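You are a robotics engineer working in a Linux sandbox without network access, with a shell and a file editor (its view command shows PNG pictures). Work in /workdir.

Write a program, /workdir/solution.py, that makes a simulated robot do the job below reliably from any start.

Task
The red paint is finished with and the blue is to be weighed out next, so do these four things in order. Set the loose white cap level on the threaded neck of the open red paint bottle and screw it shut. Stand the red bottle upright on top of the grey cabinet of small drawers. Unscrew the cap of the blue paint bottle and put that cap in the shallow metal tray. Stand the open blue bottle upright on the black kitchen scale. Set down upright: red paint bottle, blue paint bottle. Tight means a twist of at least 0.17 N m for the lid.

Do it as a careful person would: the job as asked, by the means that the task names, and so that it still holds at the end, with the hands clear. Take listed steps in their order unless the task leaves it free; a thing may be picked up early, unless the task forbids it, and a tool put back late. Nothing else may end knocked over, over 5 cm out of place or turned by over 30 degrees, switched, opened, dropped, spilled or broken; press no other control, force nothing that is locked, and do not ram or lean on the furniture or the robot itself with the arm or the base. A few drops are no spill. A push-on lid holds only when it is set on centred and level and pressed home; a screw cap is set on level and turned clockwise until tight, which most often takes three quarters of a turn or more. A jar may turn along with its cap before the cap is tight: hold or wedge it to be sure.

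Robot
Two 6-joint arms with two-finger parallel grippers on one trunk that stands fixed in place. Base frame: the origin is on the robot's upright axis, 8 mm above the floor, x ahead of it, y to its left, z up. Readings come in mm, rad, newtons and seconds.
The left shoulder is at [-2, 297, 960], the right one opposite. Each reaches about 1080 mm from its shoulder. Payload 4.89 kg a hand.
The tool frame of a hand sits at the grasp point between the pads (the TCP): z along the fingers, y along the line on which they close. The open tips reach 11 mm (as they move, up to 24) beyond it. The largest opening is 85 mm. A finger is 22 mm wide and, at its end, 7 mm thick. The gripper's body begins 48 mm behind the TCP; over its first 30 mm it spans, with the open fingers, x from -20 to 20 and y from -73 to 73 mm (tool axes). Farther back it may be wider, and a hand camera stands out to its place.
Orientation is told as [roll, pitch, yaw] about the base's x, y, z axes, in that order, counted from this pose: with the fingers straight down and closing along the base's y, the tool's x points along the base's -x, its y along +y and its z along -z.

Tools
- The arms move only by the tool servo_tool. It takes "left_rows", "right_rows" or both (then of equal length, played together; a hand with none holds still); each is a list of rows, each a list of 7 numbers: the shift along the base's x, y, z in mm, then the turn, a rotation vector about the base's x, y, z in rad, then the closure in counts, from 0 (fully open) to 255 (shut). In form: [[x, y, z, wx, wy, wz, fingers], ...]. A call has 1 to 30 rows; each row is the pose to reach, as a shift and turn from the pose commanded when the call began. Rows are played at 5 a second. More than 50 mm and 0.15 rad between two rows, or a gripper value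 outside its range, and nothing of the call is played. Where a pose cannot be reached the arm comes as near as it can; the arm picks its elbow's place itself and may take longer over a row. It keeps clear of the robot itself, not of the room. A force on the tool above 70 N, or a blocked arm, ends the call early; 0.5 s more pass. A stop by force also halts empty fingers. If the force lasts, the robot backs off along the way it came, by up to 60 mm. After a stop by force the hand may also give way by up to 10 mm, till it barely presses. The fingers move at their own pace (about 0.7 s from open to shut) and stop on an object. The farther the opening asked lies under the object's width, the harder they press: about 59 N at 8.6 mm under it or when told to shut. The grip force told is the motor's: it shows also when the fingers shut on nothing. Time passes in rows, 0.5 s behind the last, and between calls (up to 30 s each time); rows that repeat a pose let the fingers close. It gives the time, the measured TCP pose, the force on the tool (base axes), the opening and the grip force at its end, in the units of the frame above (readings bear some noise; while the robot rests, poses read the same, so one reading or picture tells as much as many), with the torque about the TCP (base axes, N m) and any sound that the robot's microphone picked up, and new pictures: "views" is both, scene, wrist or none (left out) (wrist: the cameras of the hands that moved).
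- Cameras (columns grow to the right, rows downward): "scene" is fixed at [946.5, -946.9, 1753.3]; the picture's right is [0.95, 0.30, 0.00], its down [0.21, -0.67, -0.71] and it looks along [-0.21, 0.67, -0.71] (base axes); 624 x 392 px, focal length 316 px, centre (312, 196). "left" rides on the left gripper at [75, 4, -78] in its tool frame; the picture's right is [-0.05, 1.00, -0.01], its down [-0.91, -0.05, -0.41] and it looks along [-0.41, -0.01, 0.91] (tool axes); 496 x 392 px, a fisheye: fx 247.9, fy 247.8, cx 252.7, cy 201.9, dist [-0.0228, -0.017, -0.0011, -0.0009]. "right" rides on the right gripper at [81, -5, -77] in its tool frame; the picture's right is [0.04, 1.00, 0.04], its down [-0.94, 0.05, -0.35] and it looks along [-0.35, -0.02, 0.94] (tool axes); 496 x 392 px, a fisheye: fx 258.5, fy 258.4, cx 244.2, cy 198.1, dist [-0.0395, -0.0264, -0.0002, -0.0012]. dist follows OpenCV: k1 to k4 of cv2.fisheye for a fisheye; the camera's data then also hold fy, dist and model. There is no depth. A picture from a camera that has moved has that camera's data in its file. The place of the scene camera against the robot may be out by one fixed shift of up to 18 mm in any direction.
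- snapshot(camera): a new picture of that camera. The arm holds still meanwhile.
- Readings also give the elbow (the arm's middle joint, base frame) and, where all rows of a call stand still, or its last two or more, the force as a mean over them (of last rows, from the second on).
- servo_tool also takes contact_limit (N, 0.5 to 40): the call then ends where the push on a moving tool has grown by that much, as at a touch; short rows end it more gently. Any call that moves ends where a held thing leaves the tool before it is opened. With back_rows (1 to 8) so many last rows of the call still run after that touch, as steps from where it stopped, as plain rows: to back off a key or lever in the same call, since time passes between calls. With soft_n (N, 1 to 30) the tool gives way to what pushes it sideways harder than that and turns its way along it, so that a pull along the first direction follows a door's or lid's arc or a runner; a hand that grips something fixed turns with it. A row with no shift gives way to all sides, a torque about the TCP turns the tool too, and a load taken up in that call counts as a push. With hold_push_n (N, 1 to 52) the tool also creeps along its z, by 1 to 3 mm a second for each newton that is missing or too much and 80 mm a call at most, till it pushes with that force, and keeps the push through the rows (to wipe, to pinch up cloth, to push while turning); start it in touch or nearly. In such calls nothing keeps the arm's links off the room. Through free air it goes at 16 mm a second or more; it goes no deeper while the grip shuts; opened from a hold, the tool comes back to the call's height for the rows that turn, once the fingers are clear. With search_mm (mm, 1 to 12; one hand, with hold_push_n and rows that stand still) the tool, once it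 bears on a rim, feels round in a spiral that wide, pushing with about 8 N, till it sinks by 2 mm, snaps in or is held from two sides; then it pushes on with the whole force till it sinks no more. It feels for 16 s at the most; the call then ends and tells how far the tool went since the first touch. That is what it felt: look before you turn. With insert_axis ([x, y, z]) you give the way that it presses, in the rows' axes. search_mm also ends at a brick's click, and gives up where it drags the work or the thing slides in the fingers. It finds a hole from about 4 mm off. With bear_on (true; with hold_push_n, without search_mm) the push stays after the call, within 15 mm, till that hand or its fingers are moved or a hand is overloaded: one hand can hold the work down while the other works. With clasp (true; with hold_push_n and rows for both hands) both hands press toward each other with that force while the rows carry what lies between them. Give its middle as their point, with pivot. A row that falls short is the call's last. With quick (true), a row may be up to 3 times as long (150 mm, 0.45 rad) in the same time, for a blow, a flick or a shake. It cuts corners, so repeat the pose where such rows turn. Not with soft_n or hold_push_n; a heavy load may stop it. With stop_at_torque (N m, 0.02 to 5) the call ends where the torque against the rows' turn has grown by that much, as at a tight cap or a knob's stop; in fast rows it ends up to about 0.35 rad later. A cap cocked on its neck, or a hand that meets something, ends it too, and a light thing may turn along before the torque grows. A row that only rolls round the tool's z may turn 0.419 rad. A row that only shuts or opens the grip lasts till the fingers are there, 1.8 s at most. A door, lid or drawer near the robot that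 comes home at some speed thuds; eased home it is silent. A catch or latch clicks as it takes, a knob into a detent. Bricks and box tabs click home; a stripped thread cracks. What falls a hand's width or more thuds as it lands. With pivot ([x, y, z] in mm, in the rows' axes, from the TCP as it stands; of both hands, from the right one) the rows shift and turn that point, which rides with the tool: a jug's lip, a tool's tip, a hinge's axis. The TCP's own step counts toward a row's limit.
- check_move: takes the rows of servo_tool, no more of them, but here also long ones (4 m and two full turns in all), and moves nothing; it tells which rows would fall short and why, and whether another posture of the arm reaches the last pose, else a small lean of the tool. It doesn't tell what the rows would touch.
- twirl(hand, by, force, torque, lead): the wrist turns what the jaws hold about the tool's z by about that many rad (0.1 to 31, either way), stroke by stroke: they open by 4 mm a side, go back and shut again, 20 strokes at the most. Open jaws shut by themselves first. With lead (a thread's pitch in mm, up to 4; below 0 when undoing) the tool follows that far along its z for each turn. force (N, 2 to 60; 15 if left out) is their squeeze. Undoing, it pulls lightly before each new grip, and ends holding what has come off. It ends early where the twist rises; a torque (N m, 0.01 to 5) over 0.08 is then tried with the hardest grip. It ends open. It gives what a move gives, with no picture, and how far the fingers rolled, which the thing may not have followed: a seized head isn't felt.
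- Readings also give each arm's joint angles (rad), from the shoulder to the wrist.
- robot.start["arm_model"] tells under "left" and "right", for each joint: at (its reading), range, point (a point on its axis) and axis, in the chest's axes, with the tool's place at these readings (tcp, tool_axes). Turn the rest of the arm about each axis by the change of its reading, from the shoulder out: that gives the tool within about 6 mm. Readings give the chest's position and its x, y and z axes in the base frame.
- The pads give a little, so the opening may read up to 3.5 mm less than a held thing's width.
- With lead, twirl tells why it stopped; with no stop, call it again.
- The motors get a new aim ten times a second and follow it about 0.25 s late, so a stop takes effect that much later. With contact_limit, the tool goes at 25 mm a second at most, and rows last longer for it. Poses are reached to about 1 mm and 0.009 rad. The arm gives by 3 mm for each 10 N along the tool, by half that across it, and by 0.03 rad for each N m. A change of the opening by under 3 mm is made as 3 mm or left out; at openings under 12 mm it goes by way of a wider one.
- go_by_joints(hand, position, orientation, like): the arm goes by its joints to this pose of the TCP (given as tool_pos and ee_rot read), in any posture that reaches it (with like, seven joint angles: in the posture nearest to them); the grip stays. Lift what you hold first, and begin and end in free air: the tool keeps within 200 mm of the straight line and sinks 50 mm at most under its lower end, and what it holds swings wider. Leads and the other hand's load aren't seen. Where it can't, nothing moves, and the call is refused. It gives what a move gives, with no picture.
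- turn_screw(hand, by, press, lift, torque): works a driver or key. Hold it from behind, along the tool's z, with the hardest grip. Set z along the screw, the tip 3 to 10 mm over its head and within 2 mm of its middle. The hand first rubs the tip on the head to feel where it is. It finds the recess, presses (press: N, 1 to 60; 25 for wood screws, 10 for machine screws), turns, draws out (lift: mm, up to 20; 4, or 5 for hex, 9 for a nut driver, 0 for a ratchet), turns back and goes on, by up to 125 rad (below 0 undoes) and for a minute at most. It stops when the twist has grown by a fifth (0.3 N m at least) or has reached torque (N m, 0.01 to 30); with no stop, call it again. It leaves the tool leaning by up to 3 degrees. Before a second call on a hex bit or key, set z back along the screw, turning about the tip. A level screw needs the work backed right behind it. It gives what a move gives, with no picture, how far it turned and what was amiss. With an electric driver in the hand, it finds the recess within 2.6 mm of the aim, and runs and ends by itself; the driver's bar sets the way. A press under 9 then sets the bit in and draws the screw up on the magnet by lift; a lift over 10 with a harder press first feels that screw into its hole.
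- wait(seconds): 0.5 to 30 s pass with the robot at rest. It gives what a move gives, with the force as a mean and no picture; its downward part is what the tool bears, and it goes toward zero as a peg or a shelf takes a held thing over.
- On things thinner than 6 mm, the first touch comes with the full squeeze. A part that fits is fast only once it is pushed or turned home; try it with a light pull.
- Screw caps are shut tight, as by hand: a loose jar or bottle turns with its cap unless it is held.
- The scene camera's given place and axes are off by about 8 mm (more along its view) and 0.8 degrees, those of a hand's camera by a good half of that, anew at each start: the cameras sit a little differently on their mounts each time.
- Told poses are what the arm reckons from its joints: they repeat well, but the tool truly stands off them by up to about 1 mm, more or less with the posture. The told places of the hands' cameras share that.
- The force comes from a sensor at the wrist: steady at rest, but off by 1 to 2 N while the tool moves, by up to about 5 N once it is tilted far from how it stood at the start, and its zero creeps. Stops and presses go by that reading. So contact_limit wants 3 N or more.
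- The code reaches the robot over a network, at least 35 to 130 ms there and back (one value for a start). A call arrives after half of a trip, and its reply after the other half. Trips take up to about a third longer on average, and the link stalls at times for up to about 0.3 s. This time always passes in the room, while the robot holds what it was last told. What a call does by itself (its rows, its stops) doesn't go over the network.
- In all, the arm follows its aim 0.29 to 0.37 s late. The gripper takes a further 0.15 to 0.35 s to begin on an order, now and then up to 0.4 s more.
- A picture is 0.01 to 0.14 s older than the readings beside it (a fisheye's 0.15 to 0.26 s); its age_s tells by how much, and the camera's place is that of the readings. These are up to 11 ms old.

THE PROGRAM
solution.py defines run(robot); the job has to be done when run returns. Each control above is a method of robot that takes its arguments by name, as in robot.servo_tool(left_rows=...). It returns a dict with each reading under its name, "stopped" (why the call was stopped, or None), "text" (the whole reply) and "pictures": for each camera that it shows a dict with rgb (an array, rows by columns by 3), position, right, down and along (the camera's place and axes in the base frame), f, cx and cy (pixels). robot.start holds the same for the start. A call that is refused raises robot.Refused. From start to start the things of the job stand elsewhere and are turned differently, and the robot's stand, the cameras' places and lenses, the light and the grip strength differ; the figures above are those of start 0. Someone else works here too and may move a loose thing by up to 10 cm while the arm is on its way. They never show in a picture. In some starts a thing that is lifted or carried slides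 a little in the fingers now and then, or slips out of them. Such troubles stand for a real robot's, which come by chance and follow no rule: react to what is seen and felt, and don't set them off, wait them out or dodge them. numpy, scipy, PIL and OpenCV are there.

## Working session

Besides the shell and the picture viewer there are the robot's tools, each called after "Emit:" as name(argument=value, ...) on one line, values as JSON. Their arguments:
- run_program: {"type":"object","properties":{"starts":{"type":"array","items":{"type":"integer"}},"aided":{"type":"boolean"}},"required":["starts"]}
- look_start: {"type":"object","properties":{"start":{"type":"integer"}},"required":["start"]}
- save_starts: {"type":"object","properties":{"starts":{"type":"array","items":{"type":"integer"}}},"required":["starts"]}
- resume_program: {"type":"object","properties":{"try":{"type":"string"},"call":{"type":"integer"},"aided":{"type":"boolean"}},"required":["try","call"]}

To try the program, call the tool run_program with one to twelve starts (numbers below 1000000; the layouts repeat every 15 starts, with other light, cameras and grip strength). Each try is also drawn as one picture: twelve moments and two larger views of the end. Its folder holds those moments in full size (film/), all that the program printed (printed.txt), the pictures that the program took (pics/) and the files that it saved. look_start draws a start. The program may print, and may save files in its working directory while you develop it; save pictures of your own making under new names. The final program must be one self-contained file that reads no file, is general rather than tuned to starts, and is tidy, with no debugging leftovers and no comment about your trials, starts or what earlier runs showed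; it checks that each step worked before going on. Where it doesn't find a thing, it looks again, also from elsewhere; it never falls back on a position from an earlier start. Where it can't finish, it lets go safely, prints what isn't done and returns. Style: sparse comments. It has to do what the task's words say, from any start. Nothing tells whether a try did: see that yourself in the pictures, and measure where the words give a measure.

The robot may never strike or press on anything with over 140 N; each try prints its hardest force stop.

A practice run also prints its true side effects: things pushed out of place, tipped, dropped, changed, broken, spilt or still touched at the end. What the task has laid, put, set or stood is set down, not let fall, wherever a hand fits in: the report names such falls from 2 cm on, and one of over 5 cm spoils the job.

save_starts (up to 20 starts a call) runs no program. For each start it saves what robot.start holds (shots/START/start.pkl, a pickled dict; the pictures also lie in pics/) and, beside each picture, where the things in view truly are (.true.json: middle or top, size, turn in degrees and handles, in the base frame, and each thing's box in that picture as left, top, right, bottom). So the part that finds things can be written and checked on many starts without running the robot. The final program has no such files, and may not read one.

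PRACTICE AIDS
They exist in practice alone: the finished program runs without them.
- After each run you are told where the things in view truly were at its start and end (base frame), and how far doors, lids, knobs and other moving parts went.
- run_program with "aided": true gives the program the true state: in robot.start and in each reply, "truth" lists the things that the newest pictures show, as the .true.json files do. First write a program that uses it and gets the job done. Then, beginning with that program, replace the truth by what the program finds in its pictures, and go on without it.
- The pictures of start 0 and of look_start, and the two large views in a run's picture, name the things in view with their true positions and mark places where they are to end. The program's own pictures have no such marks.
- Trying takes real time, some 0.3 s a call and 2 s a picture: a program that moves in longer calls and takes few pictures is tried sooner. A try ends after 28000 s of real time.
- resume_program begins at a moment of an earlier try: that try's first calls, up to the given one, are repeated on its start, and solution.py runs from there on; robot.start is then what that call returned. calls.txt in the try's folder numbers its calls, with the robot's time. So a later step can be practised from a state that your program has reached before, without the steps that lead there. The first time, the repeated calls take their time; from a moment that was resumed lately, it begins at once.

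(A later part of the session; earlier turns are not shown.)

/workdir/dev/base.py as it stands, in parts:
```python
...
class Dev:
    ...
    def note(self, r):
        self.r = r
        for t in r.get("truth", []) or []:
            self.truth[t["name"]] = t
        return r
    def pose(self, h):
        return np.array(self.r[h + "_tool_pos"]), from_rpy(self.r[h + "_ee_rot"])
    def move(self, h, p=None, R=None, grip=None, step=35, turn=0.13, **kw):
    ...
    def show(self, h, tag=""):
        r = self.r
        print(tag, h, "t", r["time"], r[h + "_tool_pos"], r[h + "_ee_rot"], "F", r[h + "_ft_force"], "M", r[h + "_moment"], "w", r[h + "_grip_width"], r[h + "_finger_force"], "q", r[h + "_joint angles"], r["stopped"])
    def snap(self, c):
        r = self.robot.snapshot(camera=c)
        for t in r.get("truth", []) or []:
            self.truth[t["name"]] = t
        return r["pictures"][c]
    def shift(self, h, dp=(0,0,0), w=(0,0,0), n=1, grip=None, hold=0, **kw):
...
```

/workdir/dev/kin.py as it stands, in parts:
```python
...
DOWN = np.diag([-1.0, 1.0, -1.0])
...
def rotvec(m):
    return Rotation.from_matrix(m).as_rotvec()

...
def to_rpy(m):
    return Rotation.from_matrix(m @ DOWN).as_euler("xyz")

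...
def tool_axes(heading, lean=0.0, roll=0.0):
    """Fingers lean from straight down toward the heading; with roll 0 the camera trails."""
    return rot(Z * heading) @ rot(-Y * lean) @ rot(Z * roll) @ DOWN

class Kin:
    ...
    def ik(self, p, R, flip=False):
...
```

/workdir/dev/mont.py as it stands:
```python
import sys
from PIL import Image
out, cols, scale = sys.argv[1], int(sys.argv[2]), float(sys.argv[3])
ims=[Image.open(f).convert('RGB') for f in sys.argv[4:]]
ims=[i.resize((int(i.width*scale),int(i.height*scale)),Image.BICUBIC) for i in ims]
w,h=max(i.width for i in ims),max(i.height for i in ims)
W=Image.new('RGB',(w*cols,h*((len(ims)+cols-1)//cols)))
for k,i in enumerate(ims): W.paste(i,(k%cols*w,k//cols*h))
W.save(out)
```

View /workdir/tmp/m.png

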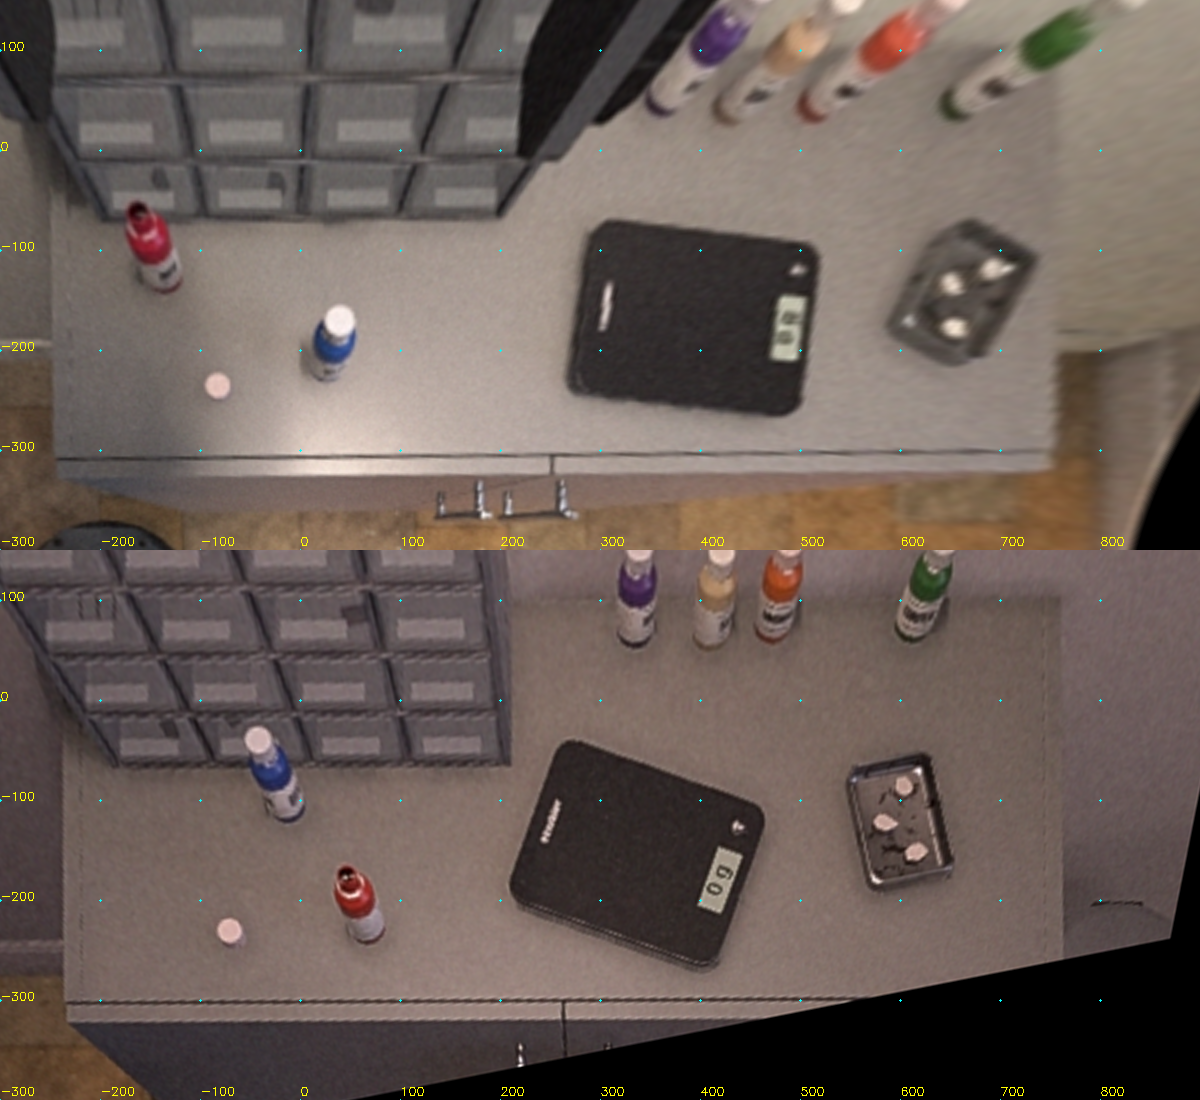

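```bash
cd /workdir
cat > dev/e2.py <<'EOF'

def cnt(w): return float(np.clip(255 * (1 - w / 85.3), 0, 255))

def run(robot):
    d = Dev(robot)
    K = {h: Kin(robot.start["arm_model"][h], np.array([0, 0, 960.])) for h in ("left", "right")}
    z0 = 792
    red = np.array([566, 84, z0 * 1.0]); cap = np.array([524, -34, z0 * 1.0]); spot = np.array([459, 25, z0 * 1.0])
    d.move("left", [300, 300, 1250], DOWN)
    R = tool_axes(0.785, 0.45)
    g = red + [0, 0, 66]
    d.move("right", g - R[:, 2] * 150, R, grip=cnt(60))
    d.move("right", g - R[:, 2] * 60, R, views="wrist")
    d.move("right", g, R, contact_limit=6, views="wrist"); d.show("right", "at")
    d.shift("right", grip=cnt(33)); d.show("right", "grip")
    d.shift("right", [0, 0, 30], n=2); d.show("right", "lift")
    d.note(robot.wait(seconds=1)); d.show("right", "weigh")
    d.move("right", spot + [0, 0, 66 + 30], R)
    d.move("right", spot + [0, 0, 66 + 6], R)
    d.shift("right", [0, 0, -12], n=6, contact_limit=4); d.show("right", "down")
    d.shift("right", grip=cnt(60)); d.show("right", "open")
    d.move("right", spot + [0, 0, 66] - R[:, 2] * 100, R, views="wrist")
    d.move("right", [520, -150, 1100], tool_axes(0.785))
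    RL = tool_axes(-0.785, np.pi / 2 - 0.15, np.pi)
    h = spot + [0, 0, 36]
    p = h - RL[:, 2] * 90 + [0, 0, 200]
    q = K["left"].ik(p, RL, True)
    print(q, K["left"].ik(h, RL, True))
    d.note(robot.go_by_joints(hand="left", position=list(p), orientation=list(to_rpy(RL)), like=list(q)))
    d.move("left", h - RL[:, 2] * 90, RL, views="wrist"); d.show("left")
    d.move("left", h, RL, contact_limit=6, views="wrist"); d.show("left", "at")
    d.shift("left", grip=255, views="both"); d.show("left", "grip")
    R = tool_axes(0.785)
    d.move("right", cap + [0, 0, 120], R, grip=cnt(45), views="wrist"); d.show("right")
    print([t for t in d.r["truth"] if "paint" in t["name"] or t["name"] == "lid"])
EOF
cat dev/kin.py dev/base.py dev/e2.py > solution.py
```

```text
(no output)
```

Emit:
run_program(starts=[0], aided=true)

```text
start 0: the program ran to its end; ended at 36 s after 18 calls; force stops 0; side effects: red paint is still touched; picture: runs/003_start0/film.png
truly, at the start (base frame, mm): red paint bottle middle [566.0, 84.0, 841.0], turned -4.0 degrees; small parts cabinet top top [756.0, 82.0, 1092.0], turned -45.0 degrees; blue paint bottle middle [616.0, -92.0, 841.0], turned -23.0 degrees; scrap tray middle [1093.0, -483.0, 803.0], turned -165.0 degrees; kitchen scale pan top [883.0, -303.0, 810.0], turned 38.0 degrees; top left small parts cabinet drawer middle [650.0, 181.0, 1040.0], slid to 0.0 (shut 0.0, open 125.0); top second small parts cabinet drawer middle [718.0, 113.0, 1040.0], slid to 0.0 (shut 0.0, open 125.0)
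truly, at the end (base frame, mm): red paint bottle middle [459.0, 25.0, 842.0], turned -4.0 degrees; small parts cabinet top top [756.0, 82.0, 1092.0], turned -45.0 degrees; blue paint bottle middle [616.0, -92.0, 841.0], turned -23.0 degrees; scrap tray middle [1093.0, -483.0, 803.0], turned -165.0 degrees; kitchen scale pan top [883.0, -303.0, 810.0], turned 38.0 degrees; lid middle [524.0, -34.0, 800.0], turned 43.0 degrees; lid middle [616.0, -92.0, 886.0], turned -23.0 degrees; rubble stone middle [624.0, 142.0, 810.0], turned 54.0 degrees; rubble stone middle [700.0, 61.0, 810.0], turned 60.0 degrees; rubble stone middle [645.0, 174.0, 810.0], turned 124.0 degrees; rubble stone middle [683.0, 117.0, 810.0], turned 172.0 degrees; model brick middle [757.0, 26.0, 954.0], turned 105.0 degrees; third second small parts cabinet drawer middle [718.0, 113.0, 894.0], slid to 0.0 (shut 0.0, open 125.0); bottom left small parts cabinet drawer middle [650.0, 181.0, 821.0], slid to 0.0 (shut 0.0, open 125.0); third left small parts cabinet drawer middle [650.0, 181.0, 894.0], slid to 0.0 (shut 0.0, open 125.0); second second small parts cabinet drawer middle [718.0, 113.0, 967.0], slid to 0.0 (shut 0.0, open 125.0)
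truly, parts that move: top left small parts cabinet drawer slides from 0 (shut) to 125 (open) mm: 0 at the start, 0 to 0 on the way, 0 at the end; top second small parts cabinet drawer slides from 0 (shut) to 125 (open) mm: 0 at the start, 0 to 0 on the way, 0 at the end; second left small parts cabinet drawer slides from 0 (shut) to 125 (open) mm: -0 at the start, -0 to -0 on the way, -0 at the end; second second small parts cabinet drawer slides from 0 (shut) to 125 (open) mm: 0 at the start, 0 to 0 on the way, 0 at the end; third left small parts cabinet drawer slides from 0 (shut) to 125 (open) mm: 0 at the start, 0 to 0 on the way, 0 at the end; third second small parts cabinet drawer slides from 0 (shut) to 125 (open) mm: 0 at the start, 0 to 0 on the way, 0 at the end; bottom left small parts cabinet drawer slides from 0 (shut) to 125 (open) mm: 0 at the start, 0 to 0 on the way, 0 at the end; second third small parts cabinet drawer slides from 0 (shut) to 125 (open) mm: 0 at the start, 0 to 0 on the way, 0 at the end
ight t 10.9 [565.4, 83.7, 858.1] [-0.003, -0.452, 0.788] F [0.3, 0.4, 0.8] M [-0.07, 0.06, 0.04] w 35.1 9.0 q [0.562, 0.576, 0.0, 1.803, 2.822, 1.475, -0.206] None
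lift right t 12.0 [565.5, 83.7, 888.5] [-0.003, -0.452, 0.788] F [0.7, 0.2, -0.5] M [-0.06, 0.09, 0.08] w 35.1 9.1 q [0.562, 0.525, 0.0, 1.785, 2.752, 1.475, -0.206] None
weigh right t 13.5 [565.5, 83.7, 888.3] [-0.003, -0.452, 0.788] F [0.6, -0.1, -0.2] M [-0.03, 0.11, 0.1] w 35.1 8.5 q [0.562, 0.525, 0.0, 1.785, 2.754, 1.475, -0.206] None
STOP stopped in row 6 (right hand): the force on the tool changed by as much as was asked; the commanded pose now lies on the row's line, as far along as the tool got
down right t 17.5 [459.6, 25.3, 858.4] [0.002, -0.45, 0.785] F [0.8, 0.2, 1.1] M [-0.06, 0.13, 0.08] w 35.1 9.1 q [0.576, 0.384, 0.0, 2.147, 2.972, 1.478, -0.188] stopped in row 6 (right hand): the force on the tool changed by as much as was asked; the commanded pose now lies on the row's line, as far along as the tool got
open right t 18.8 [459.6, 25.3, 858.4] [0.002, -0.452, 0.785] F [0.7, 0.3, 0.9] M [-0.09, 0.13, 0.07] w 59.5 0.1 q [0.576, 0.384, 0.0, 2.147, 2.972, 1.478, -0.188] None
[ 0.162 -0.324  0.     2.392  0.313 -0.955 -0.107] [ 0.348  0.477  0.     2.369  1.109 -1.139 -0.07 ]
 left t 27.7 [395.6, 87.9, 841.2] [-0.004, 1.423, 2.355] F [1.6, -3.3, -2.9] M [-0.2, -0.28, 0.19] w 85.3 0.1 q [0.164, 0.337, 0.0, 2.63, 1.215, -0.958, -0.105] None
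at left t 31.9 [459.5, 24.6, 828.0] [-0.028, 1.415, 2.323] F [1.3, -2.2, -3.5] M [-0.29, -0.34, 0.12] w 85.3 0.1 q [0.346, 0.475, 0.0, 2.363, 1.094, -1.131, -0.079] None
grip left t 33.8 [459.4, 24.7, 828.1] [-0.026, 1.414, 2.325] F [1.1, -2.3, -3.3] M [-0.29, -0.32, 0.13] w 33.5 58.7 q [0.346, 0.473, 0.0, 2.363, 1.094, -1.131, -0.079] None
 right t 35.9 [524.1, -33.9, 911.6] [0.0, 0.003, 0.784] F [-0.1, -0.1, 0.2] M [0.02, -0.06, -0.02] w 44.7 0.0 q [0.469, 0.37, 0.0, 1.744, 2.11, 1.571, -0.314] None
[{'name': 'red paint bottle', 'centre': [459.0, 25.0, 842.0], 'size': [36.0, 36.0, 98.0], 'yaw': -4.0, 'tilt': 0, 'foot_top_z': [792.0, 891.0]}, {'name': 'blue paint bottle', 'centre': [616.0, -92.0, 841.0], 'size': [36.0, 36.0, 98.0], 'yaw': -23.0, 'tilt': 0, 'foot_top_z': [792.0, 890.0]}, {'name': 'lid', 'centre': [524.0, -34.0, 800.0], 'size': [24.0, 24.0, 16.0], 'yaw': 43.0, 'tilt': 0, 'foot_top_z': [792.0, 808.0]}, {'name': 'lid', 'centre': [616.0, -92.0, 886.0], 'size': [24.0, 24.0, 16.0], 'yaw': -23.0, 'tilt': 0, 'foot_top_z': [878.0, 894.0]}]
```

```bash
cd /workdir; ls runs/003_start0/pics/*.png; python3 dev/mont.py tmp/m.png 3 1 $(ls runs/003_start0/pics/*.png | grep -v 000_)
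```

```text
runs/003_start0/pics/000_left.png
runs/003_start0/pics/000_right.png
runs/003_start0/pics/000_scene.png
runs/003_start0/pics/003_right.png
runs/003_start0/pics/005_right.png
runs/003_start0/pics/015_right.png
runs/003_start0/pics/019_left.png
runs/003_start0/pics/020_left.png
runs/003_start0/pics/022_left.png
runs/003_start0/pics/022_scene.png
runs/003_start0/pics/023_right.png
```

View /workdir/tmp/m.png

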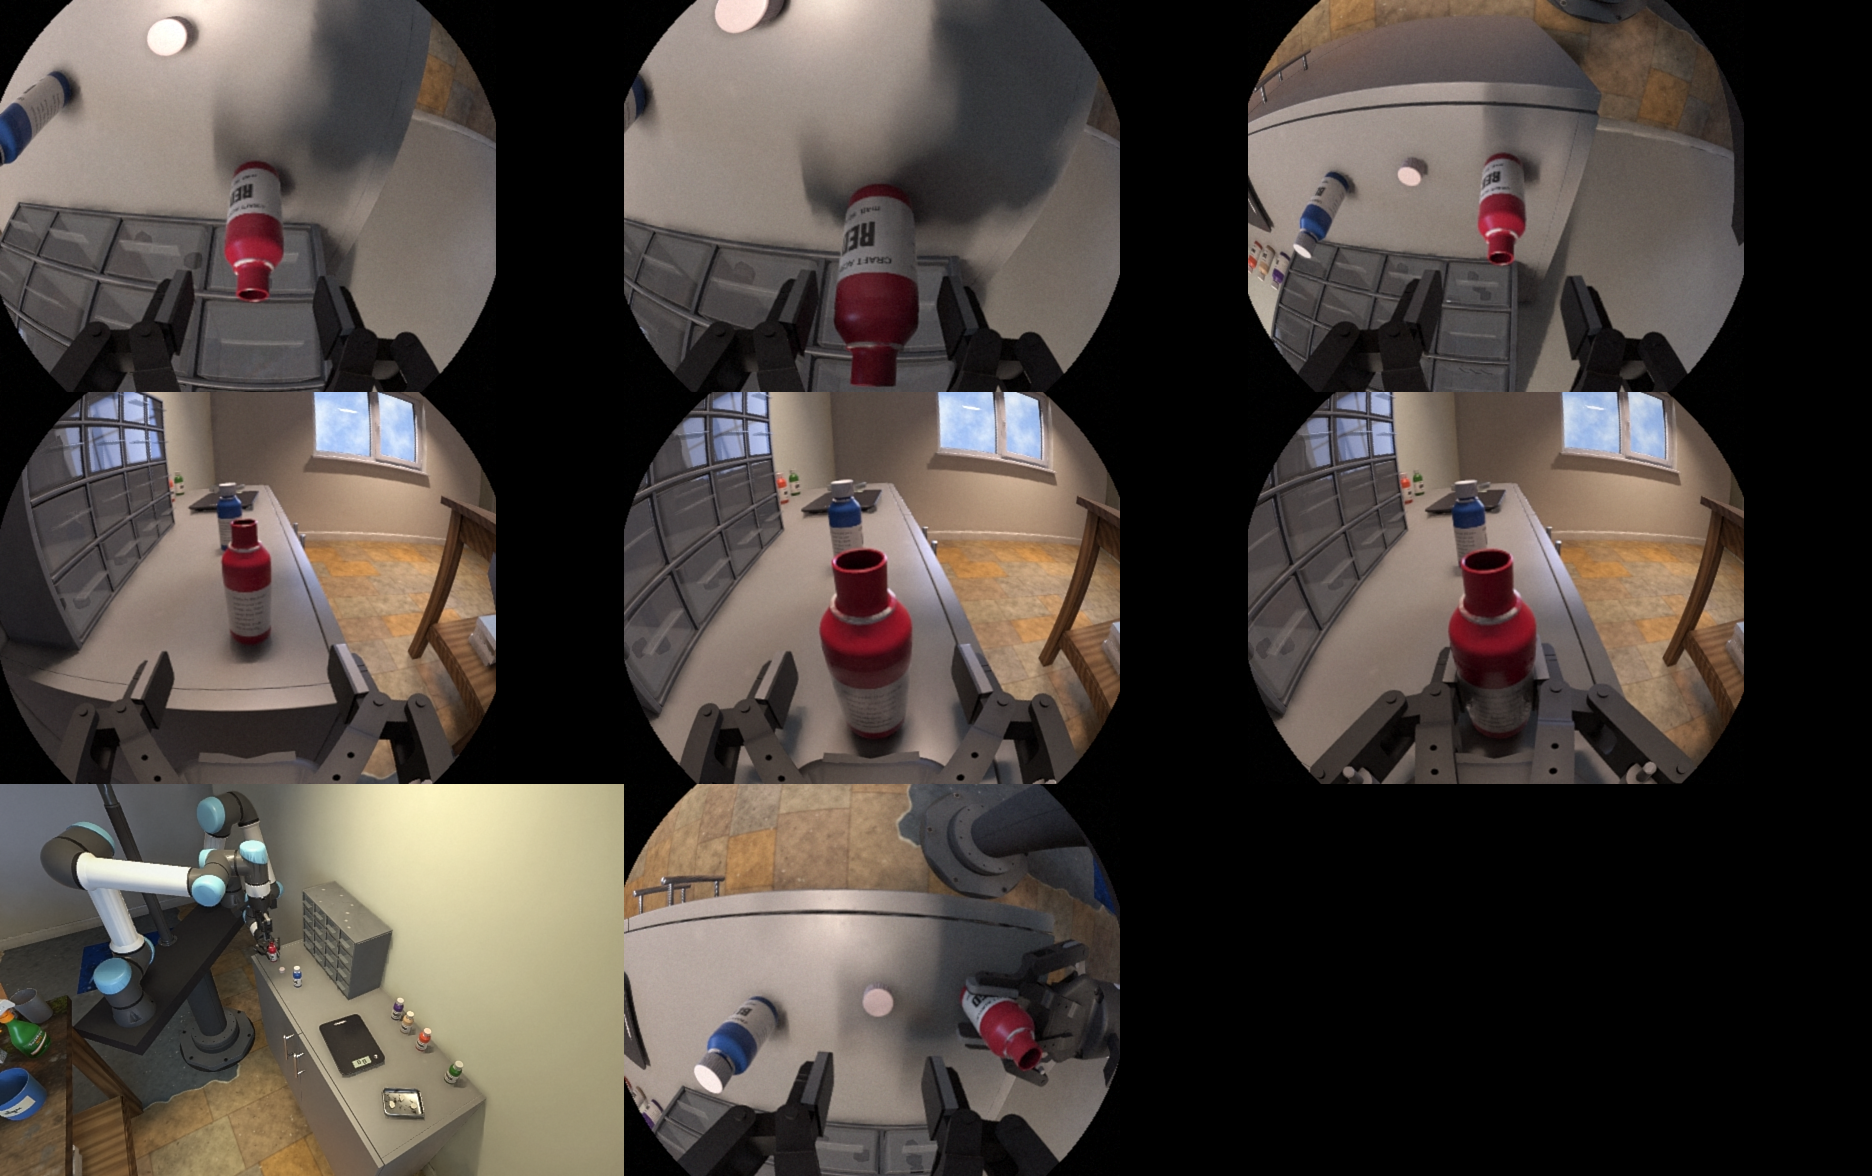

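```bash
cd /workdir; cat > dev/e3.py <<'EOF'

def cnt(w): return float(np.clip(255 * (1 - w / 85.3), 0, 255))
def lids(d):
    print("   TRUTH", [(t["name"], t["centre"], t["yaw"], t["tilt"]) for t in d.r["truth"] if "red paint" in t["name"] or t["name"] == "lid"])

def run(robot):
    d = Dev(robot)
    d.grip["left"] = 255
    z0 = 792
    cap = np.array([524, -34, z0 * 1.0]); spot = np.array([459, 25, z0 * 1.0])
    R = tool_axes(0.785)
    d.move("right", cap + [0, 0, 35], R, grip=cnt(40)); d.show("right")
    d.shift("right", [0, 0, -20], n=10, contact_limit=4); d.show("right", "touch")
    d.shift("right", [0, 0, 3], n=1)
    d.shift("right", grip=cnt(20), views="wrist"); d.show("right", "grip")
    zg = d.pose("right")[0][2] - z0
    d.move("right", cap + [0, 0, zg + 110], R, views="wrist"); lids(d)
    R = tool_axes(-0.785 + np.pi)
    for a in (0.785, 1.5, 2.356, 0, -0.785):
        w = rotvec(tool_axes(a) @ d.pose("right")[1].T)
        print(a, robot.check_move(right_rows=[[0, 0, 0, *w, 200], [-65, 59, 0, *w, 200], [-65, 59, -25, *w, 200]])["text"])
    R = tool_axes(2.356)
    d.move("right", None, R)
    d.move("right", spot + [0, 0, zg + 104], R, views="wrist"); d.show("right", "above"); lids(d)
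    d.snap("left")
    d.shift("right", [0, 0, -25], n=12, contact_limit=5); d.show("right", "seat"); d.show("left")
    d.snap("left"); 
    for i in range(10):
        r = d.shift("right", w=[0, 0, -0.6], n=3, hold_push_n=6, stop_at_torque=0.25, views="wrist" if i % 3 == 0 else "none"); d.show("right", "turn"); lids(d)
        if r["stopped"] or i == 5: break
    print(r["text"])
    d.snap("left")
EOF
cat dev/kin.py dev/base.py dev/e3.py > solution.py
```

```text
(no output)
```

Emit:
resume_program(try="003_start0", call=18, aided=true)

```text
start 0: the program ran to its end; ended at 58 s after 22 calls; force stops 0; side effects: red paint is still touched; red paint/cap is still touched; picture: runs/004_start0/film.png
truly, at the start (base frame, mm): red paint bottle middle [566.0, 84.0, 841.0], turned -4.0 degrees; small parts cabinet top top [756.0, 82.0, 1092.0], turned -45.0 degrees; blue paint bottle middle [616.0, -92.0, 841.0], turned -23.0 degrees; scrap tray middle [1093.0, -483.0, 803.0], turned -165.0 degrees; kitchen scale pan top [883.0, -303.0, 810.0], turned 38.0 degrees; top left small parts cabinet drawer middle [650.0, 181.0, 1040.0], slid to 0.0 (shut 0.0, open 125.0); top second small parts cabinet drawer middle [718.0, 113.0, 1040.0], slid to 0.0 (shut 0.0, open 125.0)
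truly, at the end (base frame, mm): red paint bottle middle [459.0, 25.0, 842.0], turned -4.0 degrees; small parts cabinet top top [756.0, 82.0, 1092.0], turned -45.0 degrees; blue paint bottle middle [616.0, -92.0, 841.0], turned -23.0 degrees; scrap tray middle [1093.0, -483.0, 803.0], turned -165.0 degrees; kitchen scale pan top [883.0, -303.0, 810.0], turned 38.0 degrees; lid middle [459.0, 25.0, 887.0], turned -72.0 degrees; lid middle [616.0, -92.0, 886.0], turned -23.0 degrees; rubble stone middle [624.0, 142.0, 810.0], turned 54.0 degrees; rubble stone middle [645.0, 174.0, 810.0], turned 124.0 degrees; rubble stone middle [700.0, 61.0, 810.0], turned 60.0 degrees; bottom left small parts cabinet drawer middle [650.0, 181.0, 821.0], slid to 0.0 (shut 0.0, open 125.0); third left small parts cabinet drawer middle [650.0, 181.0, 894.0], slid to 0.0 (shut 0.0, open 125.0); second left small parts cabinet drawer middle [650.0, 181.0, 967.0], slid to -0.0 (shut 0.0, open 125.0); bottom second small parts cabinet drawer middle [718.0, 113.0, 821.0], slid to 0.0 (shut 0.0, open 125.0); third second small parts cabinet drawer middle [718.0, 113.0, 894.0], slid to 0.0 (shut 0.0, open 125.0); rubble stone middle [662.0, 208.0, 810.0], turned -166.0 degrees
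truly, parts that move: top left small parts cabinet drawer slides from 0 (shut) to 125 (open) mm: 0 at the start, 0 to 0 on the way, 0 at the end; top second small parts cabinet drawer slides from 0 (shut) to 125 (open) mm: 0 at the start, 0 to 0 on the way, 0 at the end; second left small parts cabinet drawer slides from 0 (shut) to 125 (open) mm: -0 at the start, -0 to -0 on the way, -0 at the end; second second small parts cabinet drawer slides from 0 (shut) to 125 (open) mm: 0 at the start, 0 to 0 on the way, 0 at the end; third left small parts cabinet drawer slides from 0 (shut) to 125 (open) mm: 0 at the start, 0 to 0 on the way, 0 at the end; third second small parts cabinet drawer slides from 0 (shut) to 125 (open) mm: 0 at the start, 0 to 0 on the way, 0 at the end; bottom left small parts cabinet drawer slides from 0 (shut) to 125 (open) mm: 0 at the start, 0 to 0 on the way, 0 at the end; second third small parts cabinet drawer slides from 0 (shut) to 125 (open) mm: 0 at the start, 0 to 0 on the way, 0 at the end
1.147] None
   TRUTH [('red paint bottle', [459.0, 25.0, 842.0], -4.0, 0), ('lid', [459.0, 25.0, 889.0], 99.0, 0), ('lid', [616.0, -92.0, 886.0], -23.0, 0)]
turn right t 53.2 [459.6, 24.7, 906.1] [0.002, -0.005, 1.157] F [-0.6, -0.3, 5.3] M [-0.03, 0.0, 0.03] w 23.1 17.1 q [0.611, 0.361, 0.0, 1.773, 2.138, 1.567, -0.546] None
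   TRUTH [('red paint bottle', [459.0, 25.0, 842.0], -4.0, 0), ('lid', [459.0, 25.0, 888.0], 65.0, 0), ('lid', [616.0, -92.0, 886.0], -23.0, 0)]
turn right t 54.5 [459.5, 24.9, 905.7] [0.004, -0.001, 0.56] F [-0.3, 0.2, 5.1] M [-0.03, -0.17, 0.0] w 23.1 16.5 q [0.613, 0.363, 0.0, 1.773, 2.138, 1.567, 0.051] None
   TRUTH [('red paint bottle', [459.0, 25.0, 842.0], -4.0, 0), ('lid', [459.0, 25.0, 888.0], 31.0, 0), ('lid', [616.0, -92.0, 886.0], -23.0, 0)]
turn right t 55.7 [459.1, 25.2, 905.4] [0.002, -0.005, -0.044] F [-0.4, 1.0, 4.8] M [0.0, 0.0, 0.01] w 23.1 16.4 q [0.614, 0.363, 0.0, 1.775, 2.143, 1.573, 0.66] None
   TRUTH [('red paint bottle', [459.0, 25.0, 842.0], -4.0, 0), ('lid', [459.0, 25.0, 887.0], -4.0, 0), ('lid', [616.0, -92.0, 886.0], -23.0, 0)]
turn right t 57.0 [459.3, 25.3, 905.0] [0.003, -0.001, -0.642] F [-0.7, 1.8, 4.8] M [0.08, -0.02, 0.01] w 23.1 16.6 q [0.614, 0.363, 0.0, 1.775, 2.143, 1.573, 1.257] None
   TRUTH [('red paint bottle', [459.0, 25.0, 842.0], -4.0, 0), ('lid', [459.0, 25.0, 887.0], -38.0, 0), ('lid', [616.0, -92.0, 886.0], -23.0, 0)]
turn right t 58.2 [459.8, 25.1, 904.5] [0.005, 0.002, -1.241] F [-1.1, 2.3, 4.6] M [-0.01, -0.06, 0.01] w 23.1 16.3 q [0.613, 0.365, 0.0, 1.773, 2.143, 1.571, 1.854] None
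   TRUTH [('red paint bottle', [459.0, 25.0, 842.0], -4.0, 0), ('lid', [459.0, 25.0, 887.0], -72.0, 0), ('lid', [616.0, -92.0, 886.0], -23.0, 0)]
time: 58.2
left_tool_pos: [459.8, 24.0, 828.1]
left_ee_rot: [-0.016, 1.413, 2.335]
left_ft_force: [2.3, -4.3, -2.7]
left_moment: [-0.26, -0.21, 0.08]
left_grip_width: 33.5
left_finger_force: 58.7
left_joint angles: [0.346, 0.473, 0.0, 2.361, 1.091, -1.131, -0.077]
left_elbow: [240.1, 348.1, 1337.8]
right_tool_pos: [459.8, 25.1, 904.5]
right_ee_rot: [0.005, 0.002, -1.241]
right_ft_force: [-1.1, 2.3, 4.6]
right_moment: [-0.01, -0.06, 0.01]
right_grip_width: 23.1
right_finger_force: 16.3
right_joint angles: [0.613, 0.365, 0.0, 1.773, 2.143, 1.571, 1.854]
right_elbow: [180.0, -327.0, 1357.1]
right joints allow a turn about the tool's z of: [1.047, -4.887]
chest position: [-0.1, -0.0, 960.0]
chest axes: [[1.0, 0.0, 0.0001], [0.0, 1.0, 0.0], [-0.0001, 0.0, 1.0]]
```

```bash
cd /workdir; head -24 runs/004_start0/printed.txt | cut -c1-330; tail -5 runs/004_start0/calls.txt; ls runs/004_start0/pics/*.png | xargs -n1 basename | tr '\n' ' '; python3 dev/mont.py tmp/m.png 3 1 $(ls runs/004_start0/pics/*.png | tail -9)
```

```text
 right t 37.2 [523.6, -34.1, 827.3] [-0.002, -0.006, 0.784] F [0.2, 0.3, 0.1] M [-0.03, 0.03, 0.01] w 39.5 0.1 q [0.471, 0.489, 0.0, 1.829, 2.323, 1.571, -0.314] None
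STOP stopped in row 8 (right hand): the force on the tool changed by as much as was asked; the commanded pose now lies on the row's line, as far along as the tool got
touch right t 39.4 [524.2, -33.7, 815.0] [-0.002, -0.006, 0.784] F [0.0, 0.2, 0.5] M [0.0, -0.04, -0.03] w 39.5 0.1 q [0.471, 0.51, 0.0, 1.836, 2.353, 1.571, -0.314] stopped in row 8 (right hand): the force on the tool changed by as much as was asked; the commanded pose now lies on the row's line, as far along as the tool got
grip right t 41.6 [524.1, -34.0, 818.1] [-0.004, -0.006, 0.784] F [0.0, 0.1, -0.4] M [-0.01, 0.0, -0.01] w 23.1 16.2 q [0.471, 0.504, 0.0, 1.836, 2.346, 1.571, -0.314] None
   TRUTH [('red paint bottle', [459.0, 25.0, 842.0], -4.0, 0), ('lid', [523.0, -34.0, 910.0], 43.0, 0), ('lid', [616.0, -92.0, 886.0], -23.0, 0)]
0.785 every row is in reach
1.5 every row is in reach
2.356 every row is in reach
0 every row is in reach
-0.785 every row is in reach
above right t 47.9 [459.8, 24.4, 922.2] [0.003, 0.004, 2.356] F [0.2, 0.0, -0.2] M [0.02, 0.02, -0.01] w 23.1 16.4 q [0.614, 0.346, 0.0, 1.747, 2.089, 1.574, -1.744] None
   TRUTH [('red paint bottle', [459.0, 25.0, 842.0], -4.0, 0), ('lid', [458.0, 25.0, 904.0], 134.0, 0), ('lid', [616.0, -92.0, 886.0], -23.0, 0)]
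STOP stopped in row 10 (right hand): the force on the tool changed by as much as was asked; the commanded pose now lies on the row's line, as far along as the tool got
seat right t 50.6 [460.2, 24.9, 906.9] [0.002, 0.0, 2.358] F [-0.4, 0.3, 1.1] M [0.04, -0.12, -0.01] w 23.1 16.6 q [0.613, 0.365, 0.0, 1.766, 2.128, 1.571, -1.745] stopped in row 10 (right hand): the force on the tool changed by as much as was asked; the commanded pose now lies on the row's line, as far along as the tool got
 left t 50.6 [459.6, 24.5, 828.1] [-0.012, 1.415, 2.339] F [1.7, -3.0, -3.6] M [-0.37, -0.29, 0.1] w 33.5 58.4 q [0.346, 0.475, 0.0, 2.365, 1.096, -1.131, -0.075] stopped in row 10 (right hand): the force on the tool changed by as much as was asked; the commanded pose now lies on the row's line, as far along as the tool got
turn right t 51.9 [459.8, 24.7, 906.5] [0.001, -0.003, 1.759] F [0.4, 0.0, 4.6] M [-0.06, -0.01, 0.03] w 23.1 16.5 q [0.611, 0.363, 0.0, 1.77, 2.133, 1.567, -1.147] None
   TRUTH [('red paint bottle', [459.0, 25.0, 842.0], -4.0, 0), ('lid', [459.0, 25.0, 889.0], 99.0, 0), ('lid', [616.0, -92.0, 886.0], -23.0, 0)]
turn right t 53.2 [459.6, 24.7, 906.1] [0.002, -0.005, 1.157] F [-0.6, -0.3, 5.3] M [-0.03, 0.0, 0.03] w 23.1 17.1 q [0.611, 0.361, 0.0, 1.773, 2.138, 1.567, -0.546] None
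   TRUTH [('red paint bottle', [459.0, 25.0, 842.0], -4.0, 0), ('lid', [459.0, 25.0, 888.0], 65.0, 0), ('lid', [616.0, -92.0, 886.0], -23.0, 0)]
turn right t 54.5 [459.5, 24.9, 905.7] [0.004, -0.001, 0.56] F [-0.3, 0.2, 5.1] M [-0.03, -0.17, 0.0] w 23.1 16.5 q [0.613, 0.363, 0.0, 1.773, 2.138, 1.567, 0.051] None
   TRUTH [('red paint bottle', [459.0, 25.0, 842.0], -4.0, 0), ('lid', [459.0, 25.0, 888.0], 31.0, 0), ('lid', [616.0, -92.0, 886.0], -23.0, 0)]
turn right t 55.7 [459.1, 25.2, 905.4] [0.002, -0.005, -0.044] F [-0.4, 1.0, 4.8] M [0.0, 0.0, 0.01] w 23.1 16.4 q [0.614, 0.363, 0.0, 1.775, 2.143, 1.573, 0.66] None
   TRUTH [('red paint bottle', [459.0, 25.0, 842.0], -4.0, 0), ('lid', [459.0, 25.0, 887.0], -4.0, 0), ('lid', [616.0, -92.0, 886.0], -23.0, 0)]
turn right t 57.0 [459.3, 25.3, 905.0] [0.003, -0.001, -0.642] F [-0.7, 1.8, 4.8] M [0.08, -0.02, 0.01] w 23.1 16.6 q [0.614, 0.363, 0.0, 1.775, 2.143, 1.573, 1.257] None
36 54.5 s servo_tool
37 55.7 s servo_tool
38 57.0 s servo_tool
39 58.2 s servo_tool
40 58.3 s snapshot
024_right.png 029_right.png 030_right.png 038_right.png 039_left.png 042_left.png 043_right.png 046_right.png 050_left.png 
```

View /workdir/tmp/m.png

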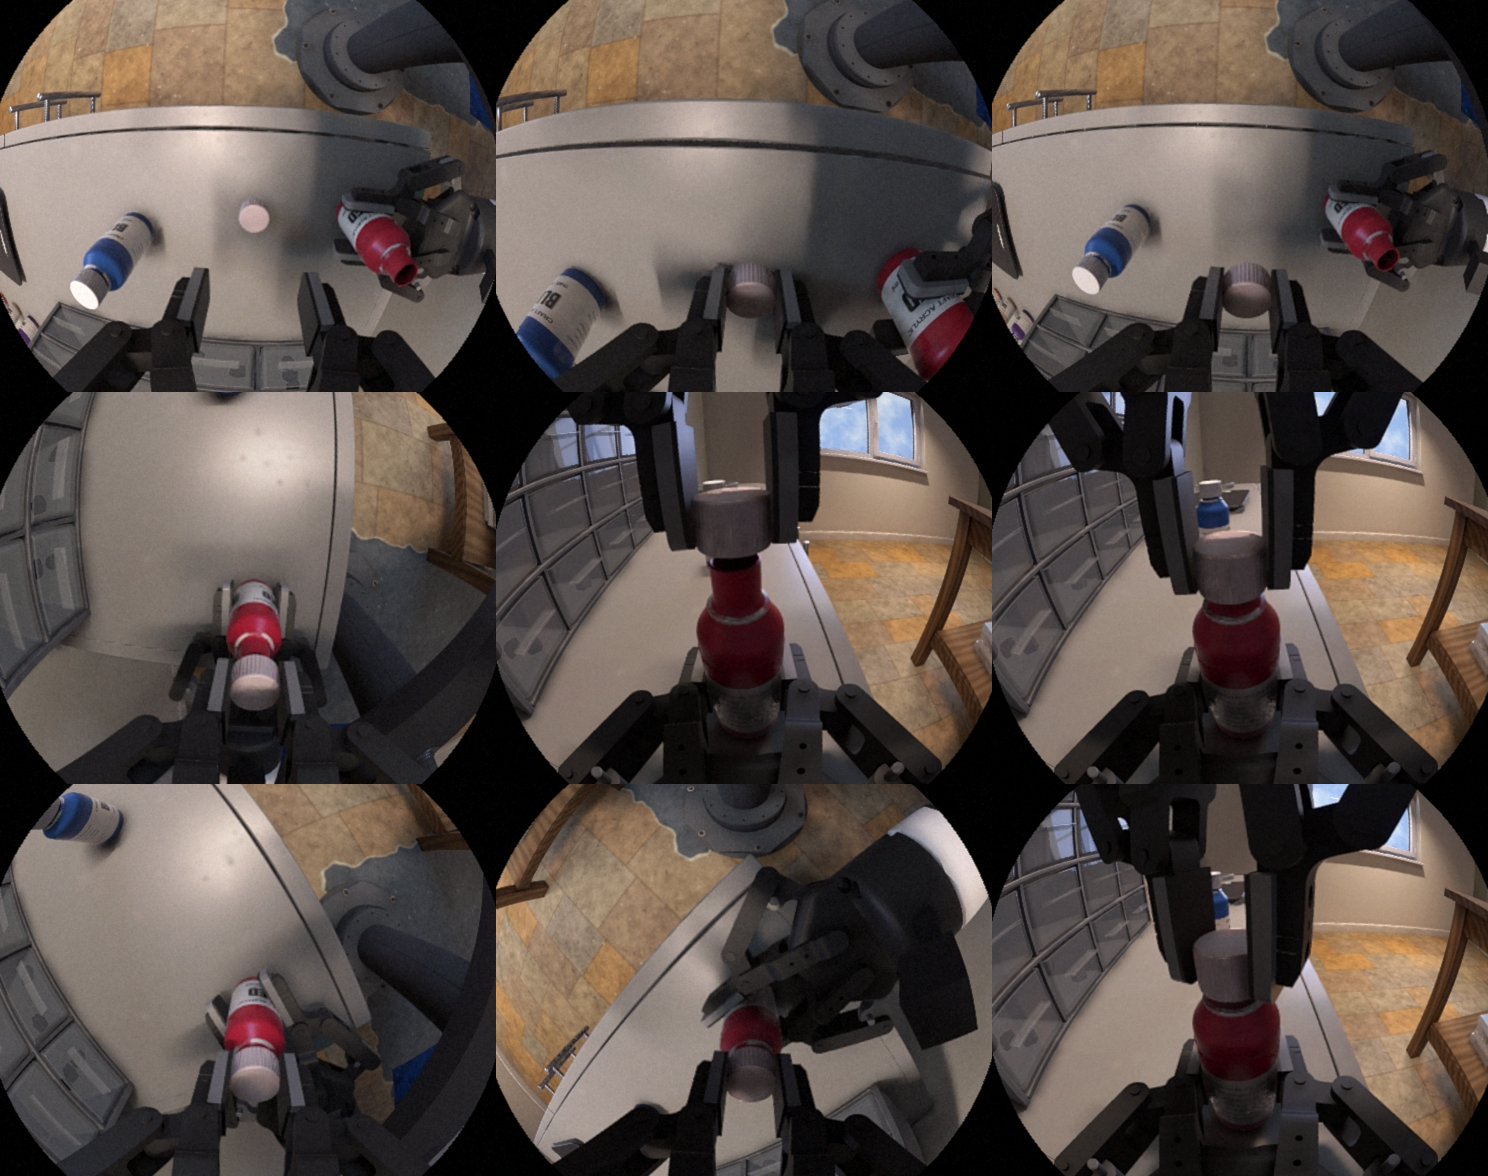

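```bash
cd /workdir; cat > dev/e4.py <<'EOF'

def cnt(w): return float(np.clip(255 * (1 - w / 85.3), 0, 255))
def lids(d):
    print("   TRUTH", [(t["name"][:3], t["centre"], t["yaw"], t["tilt"]) for t in d.r["truth"] if "red paint" in t["name"] or t["name"] == "lid" and t["centre"][0] < 600])
def sh(d, tag):
    r = d.r
    print(tag, r["time"], r["right_tool_pos"], r["right_ee_rot"], "F", r["right_ft_force"], "M", r["right_moment"], "LM", r["left_moment"], "w", r["right_grip_width"], r["right_finger_force"], (r["stopped"] or "")[:100]); lids(d)
def run(robot):
    d = Dev(robot)
    d.grip["left"] = 255
    d.shift("right", grip=cnt(32)); sh(d, "open")
    d.move("right", None, tool_axes(2.356)); sh(d, "back")
    d.shift("right", grip=255); sh(d, "shut")
    for i in range(14):
        r = d.shift("right", w=[0, 0, -0.25], n=3, hold=2, hold_push_n=6, stop_at_torque=0.4); sh(d, "turn")
        if r["stopped"] or r["right_moment"][2] > 0.3: break
    print(r["text"])
    d.note(robot.wait(seconds=0.5)); sh(d, "wait")
    d.shift("right", grip=cnt(32)); sh(d, "open")
    d.snap("left"); lids(d)
    d.move("right", None, tool_axes(-0.5)); sh(d, "back")
    d.shift("right", grip=255); sh(d, "shut")
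    for i in range(4):
        r = d.shift("right", [0, 0, 0.06], w=[0, 0, 0.1], n=1, hold=2); sh(d, "unturn")
    r = d.note(robot.twirl(hand="right", by=-9, force=30, lead=-4)); sh(d, "twirl")
    print(r["text"])
    d.snap("left"); lids(d)
EOF
cat dev/kin.py dev/base.py dev/e4.py > solution.py
```

```text
(no output)
```

Emit:
resume_program(try="004_start0", call=40, aided=true)

```text
start 0: the program ran to its end; ended at 98 s after 28 calls; force stops 0; side effects: red paint is still touched; red paint/cap is still touched; picture: runs/005_start0/film.png
truly, at the start (base frame, mm): red paint bottle middle [566.0, 84.0, 841.0], turned -4.0 degrees; small parts cabinet top top [756.0, 82.0, 1092.0], turned -45.0 degrees; blue paint bottle middle [616.0, -92.0, 841.0], turned -23.0 degrees; scrap tray middle [1093.0, -483.0, 803.0], turned -165.0 degrees; kitchen scale pan top [883.0, -303.0, 810.0], turned 38.0 degrees; top left small parts cabinet drawer middle [650.0, 181.0, 1040.0], slid to 0.0 (shut 0.0, open 125.0); top second small parts cabinet drawer middle [718.0, 113.0, 1040.0], slid to 0.0 (shut 0.0, open 125.0)
truly, at the end (base frame, mm): red paint bottle middle [459.0, 25.0, 842.0], turned -3.0 degrees; small parts cabinet top top [756.0, 82.0, 1092.0], turned -45.0 degrees; blue paint bottle middle [616.0, -92.0, 841.0], turned -23.0 degrees; scrap tray middle [1093.0, -483.0, 803.0], turned -165.0 degrees; kitchen scale pan top [883.0, -303.0, 810.0], turned 38.0 degrees; lid middle [459.0, 25.0, 894.0], turned 140.0 degrees; lid middle [616.0, -92.0, 886.0], turned -23.0 degrees; rubble stone middle [624.0, 142.0, 810.0], turned 54.0 degrees; rubble stone middle [645.0, 174.0, 810.0], turned 124.0 degrees; rubble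 stone middle [700.0, 61.0, 810.0], turned 60.0 degrees; rubble stone middle [683.0, 117.0, 810.0], turned 172.0 degrees; bottom left small parts cabinet drawer middle [650.0, 181.0, 821.0], slid to 0.0 (shut 0.0, open 125.0); third left small parts cabinet drawer middle [650.0, 181.0, 894.0], slid to 0.0 (shut 0.0, open 125.0); second left small parts cabinet drawer middle [650.0, 181.0, 967.0], slid to -0.0 (shut 0.0, open 125.0); bottom second small parts cabinet drawer middle [718.0, 113.0, 821.0], slid to 0.0 (shut 0.0, open 125.0); rubble stone middle [662.0, 208.0, 810.0], turned -166.0 degrees
truly, parts that move: top left small parts cabinet drawer slides from 0 (shut) to 125 (open) mm: 0 at the start, 0 to 0 on the way, 0 at the end; top second small parts cabinet drawer slides from 0 (shut) to 125 (open) mm: 0 at the start, 0 to 0 on the way, 0 at the end; third second small parts cabinet drawer slides from 0 (shut) to 125 (open) mm: 0 at the start, 0 to 0 on the way, 0 at the end; bottom left small parts cabinet drawer slides from 0 (shut) to 125 (open) mm: 0 at the start, 0 to 0 on the way, 0 at the end; bottom second small parts cabinet drawer slides from 0 (shut) to 125 (open) mm: 0 at the start, 0 to 0 on the way, 0 at the end; third left small parts cabinet drawer slides from 0 (shut) to 125 (open) mm: 0 at the start, 0 to 0 on the way, 0 at the end; second left small parts cabinet drawer slides from 0 (shut) to 125 (open) mm: -0 at the start, -0 to -0 on the way, -0 at the end
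.0, 0)]
back 82.4 [461.0, 23.1, 902.2] [0.003, 0.003, -0.504] F [-0.2, 0.6, 0.0] M [-0.08, -0.06, -0.03] LM [-0.26, -0.29, 0.11] w 32.5 0.1 
   TRUTH [('red', [459.0, 25.0, 842.0], -4.0, 0), ('lid', [459.0, 25.0, 887.0], -73.0, 0)]
shut 83.7 [461.2, 23.3, 902.5] [0.005, 0.003, -0.504] F [0.9, 2.4, 0.4] M [0.02, -0.1, -0.02] LM [-0.21, -0.37, 0.11] w 23.7 59.1 
   TRUTH [('red', [458.0, 25.0, 842.0], -4.0, 0), ('lid', [458.0, 24.0, 887.0], -73.0, 0)]
unturn 84.9 [461.5, 23.4, 902.6] [0.009, 0.003, -0.407] F [0.6, 2.1, -0.2] M [0.04, -0.06, -0.04] LM [-0.14, -0.34, 0.13] w 23.7 58.5 
   TRUTH [('red', [459.0, 25.0, 842.0], -3.0, 0), ('lid', [459.0, 24.0, 887.0], -67.0, 1)]
unturn 86.3 [461.2, 23.2, 902.7] [0.012, 0.0, -0.304] F [2.4, 3.8, -0.1] M [-0.01, -0.01, -0.04] LM [-0.03, -0.47, 0.17] w 23.7 58.4 
   TRUTH [('red', [458.0, 24.0, 842.0], -3.0, 1), ('lid', [458.0, 24.0, 887.0], -61.0, 1)]
unturn 87.5 [461.1, 23.4, 902.7] [0.009, -0.004, -0.208] F [2.2, 3.7, -0.3] M [0.14, 0.06, -0.04] LM [-0.13, -0.52, 0.17] w 23.7 58.9 
   TRUTH [('red', [458.0, 24.0, 842.0], -4.0, 1), ('lid', [458.0, 24.0, 887.0], -56.0, 1)]
unturn 88.8 [461.5, 23.3, 902.8] [0.01, -0.002, -0.108] F [0.9, 4.0, -0.2] M [0.06, -0.01, -0.04] LM [-0.06, -0.42, 0.13] w 23.7 58.8 
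   TRUTH [('red', [459.0, 24.0, 842.0], -3.0, 1), ('lid', [458.0, 24.0, 887.0], -50.0, 1)]
twirl 97.7 [458.1, 25.3, 909.7] [-0.003, 0.004, -3.068] F [0.2, 0.0, -0.5] M [0.02, 0.02, -0.01] LM [-0.29, -0.32, 0.12] w 23.7 58.3 it has come off its thread and is still held
   TRUTH [('red', [459.0, 25.0, 842.0], -3.0, 0), ('lid', [459.0, 25.0, 894.0], 140.0, 0)]
time: 97.7
left_tool_pos: [459.4, 24.6, 828.2]
left_ee_rot: [-0.024, 1.415, 2.327]
left_ft_force: [2.0, -3.1, -3.4]
left_moment: [-0.29, -0.32, 0.12]
left_grip_width: 33.5
left_finger_force: 58.6
left_joint angles: [0.346, 0.473, 0.0, 2.365, 1.094, -1.131, -0.079]
left_elbow: [240.0, 348.0, 1338.1]
right_tool_pos: [458.1, 25.3, 909.7]
right_ee_rot: [-0.003, 0.004, -3.068]
right_ft_force: [0.2, 0.0, -0.5]
right_moment: [0.02, 0.02, -0.01]
right_grip_width: 23.7
right_finger_force: 58.3
right_joint angles: [0.614, 0.356, 0.0, 1.772, 2.133, 1.569, -2.601]
right_elbow: [176.9, -329.2, 1358.1]
chest position: [0.0, -0.0, 960.0]
chest axes: [[1.0, 0.0, 0.0], [0.0, 1.0, 0.0], [0.0, 0.0, 1.0]]
fingers rolled: -3.316
strokes: 2
stopped: it has come off its thread and is still held
   TRUTH [('red', [459.0, 25.0, 842.0], -3.0, 0), ('lid', [459.0, 25.0, 894.0], 140.0, 0)]
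```

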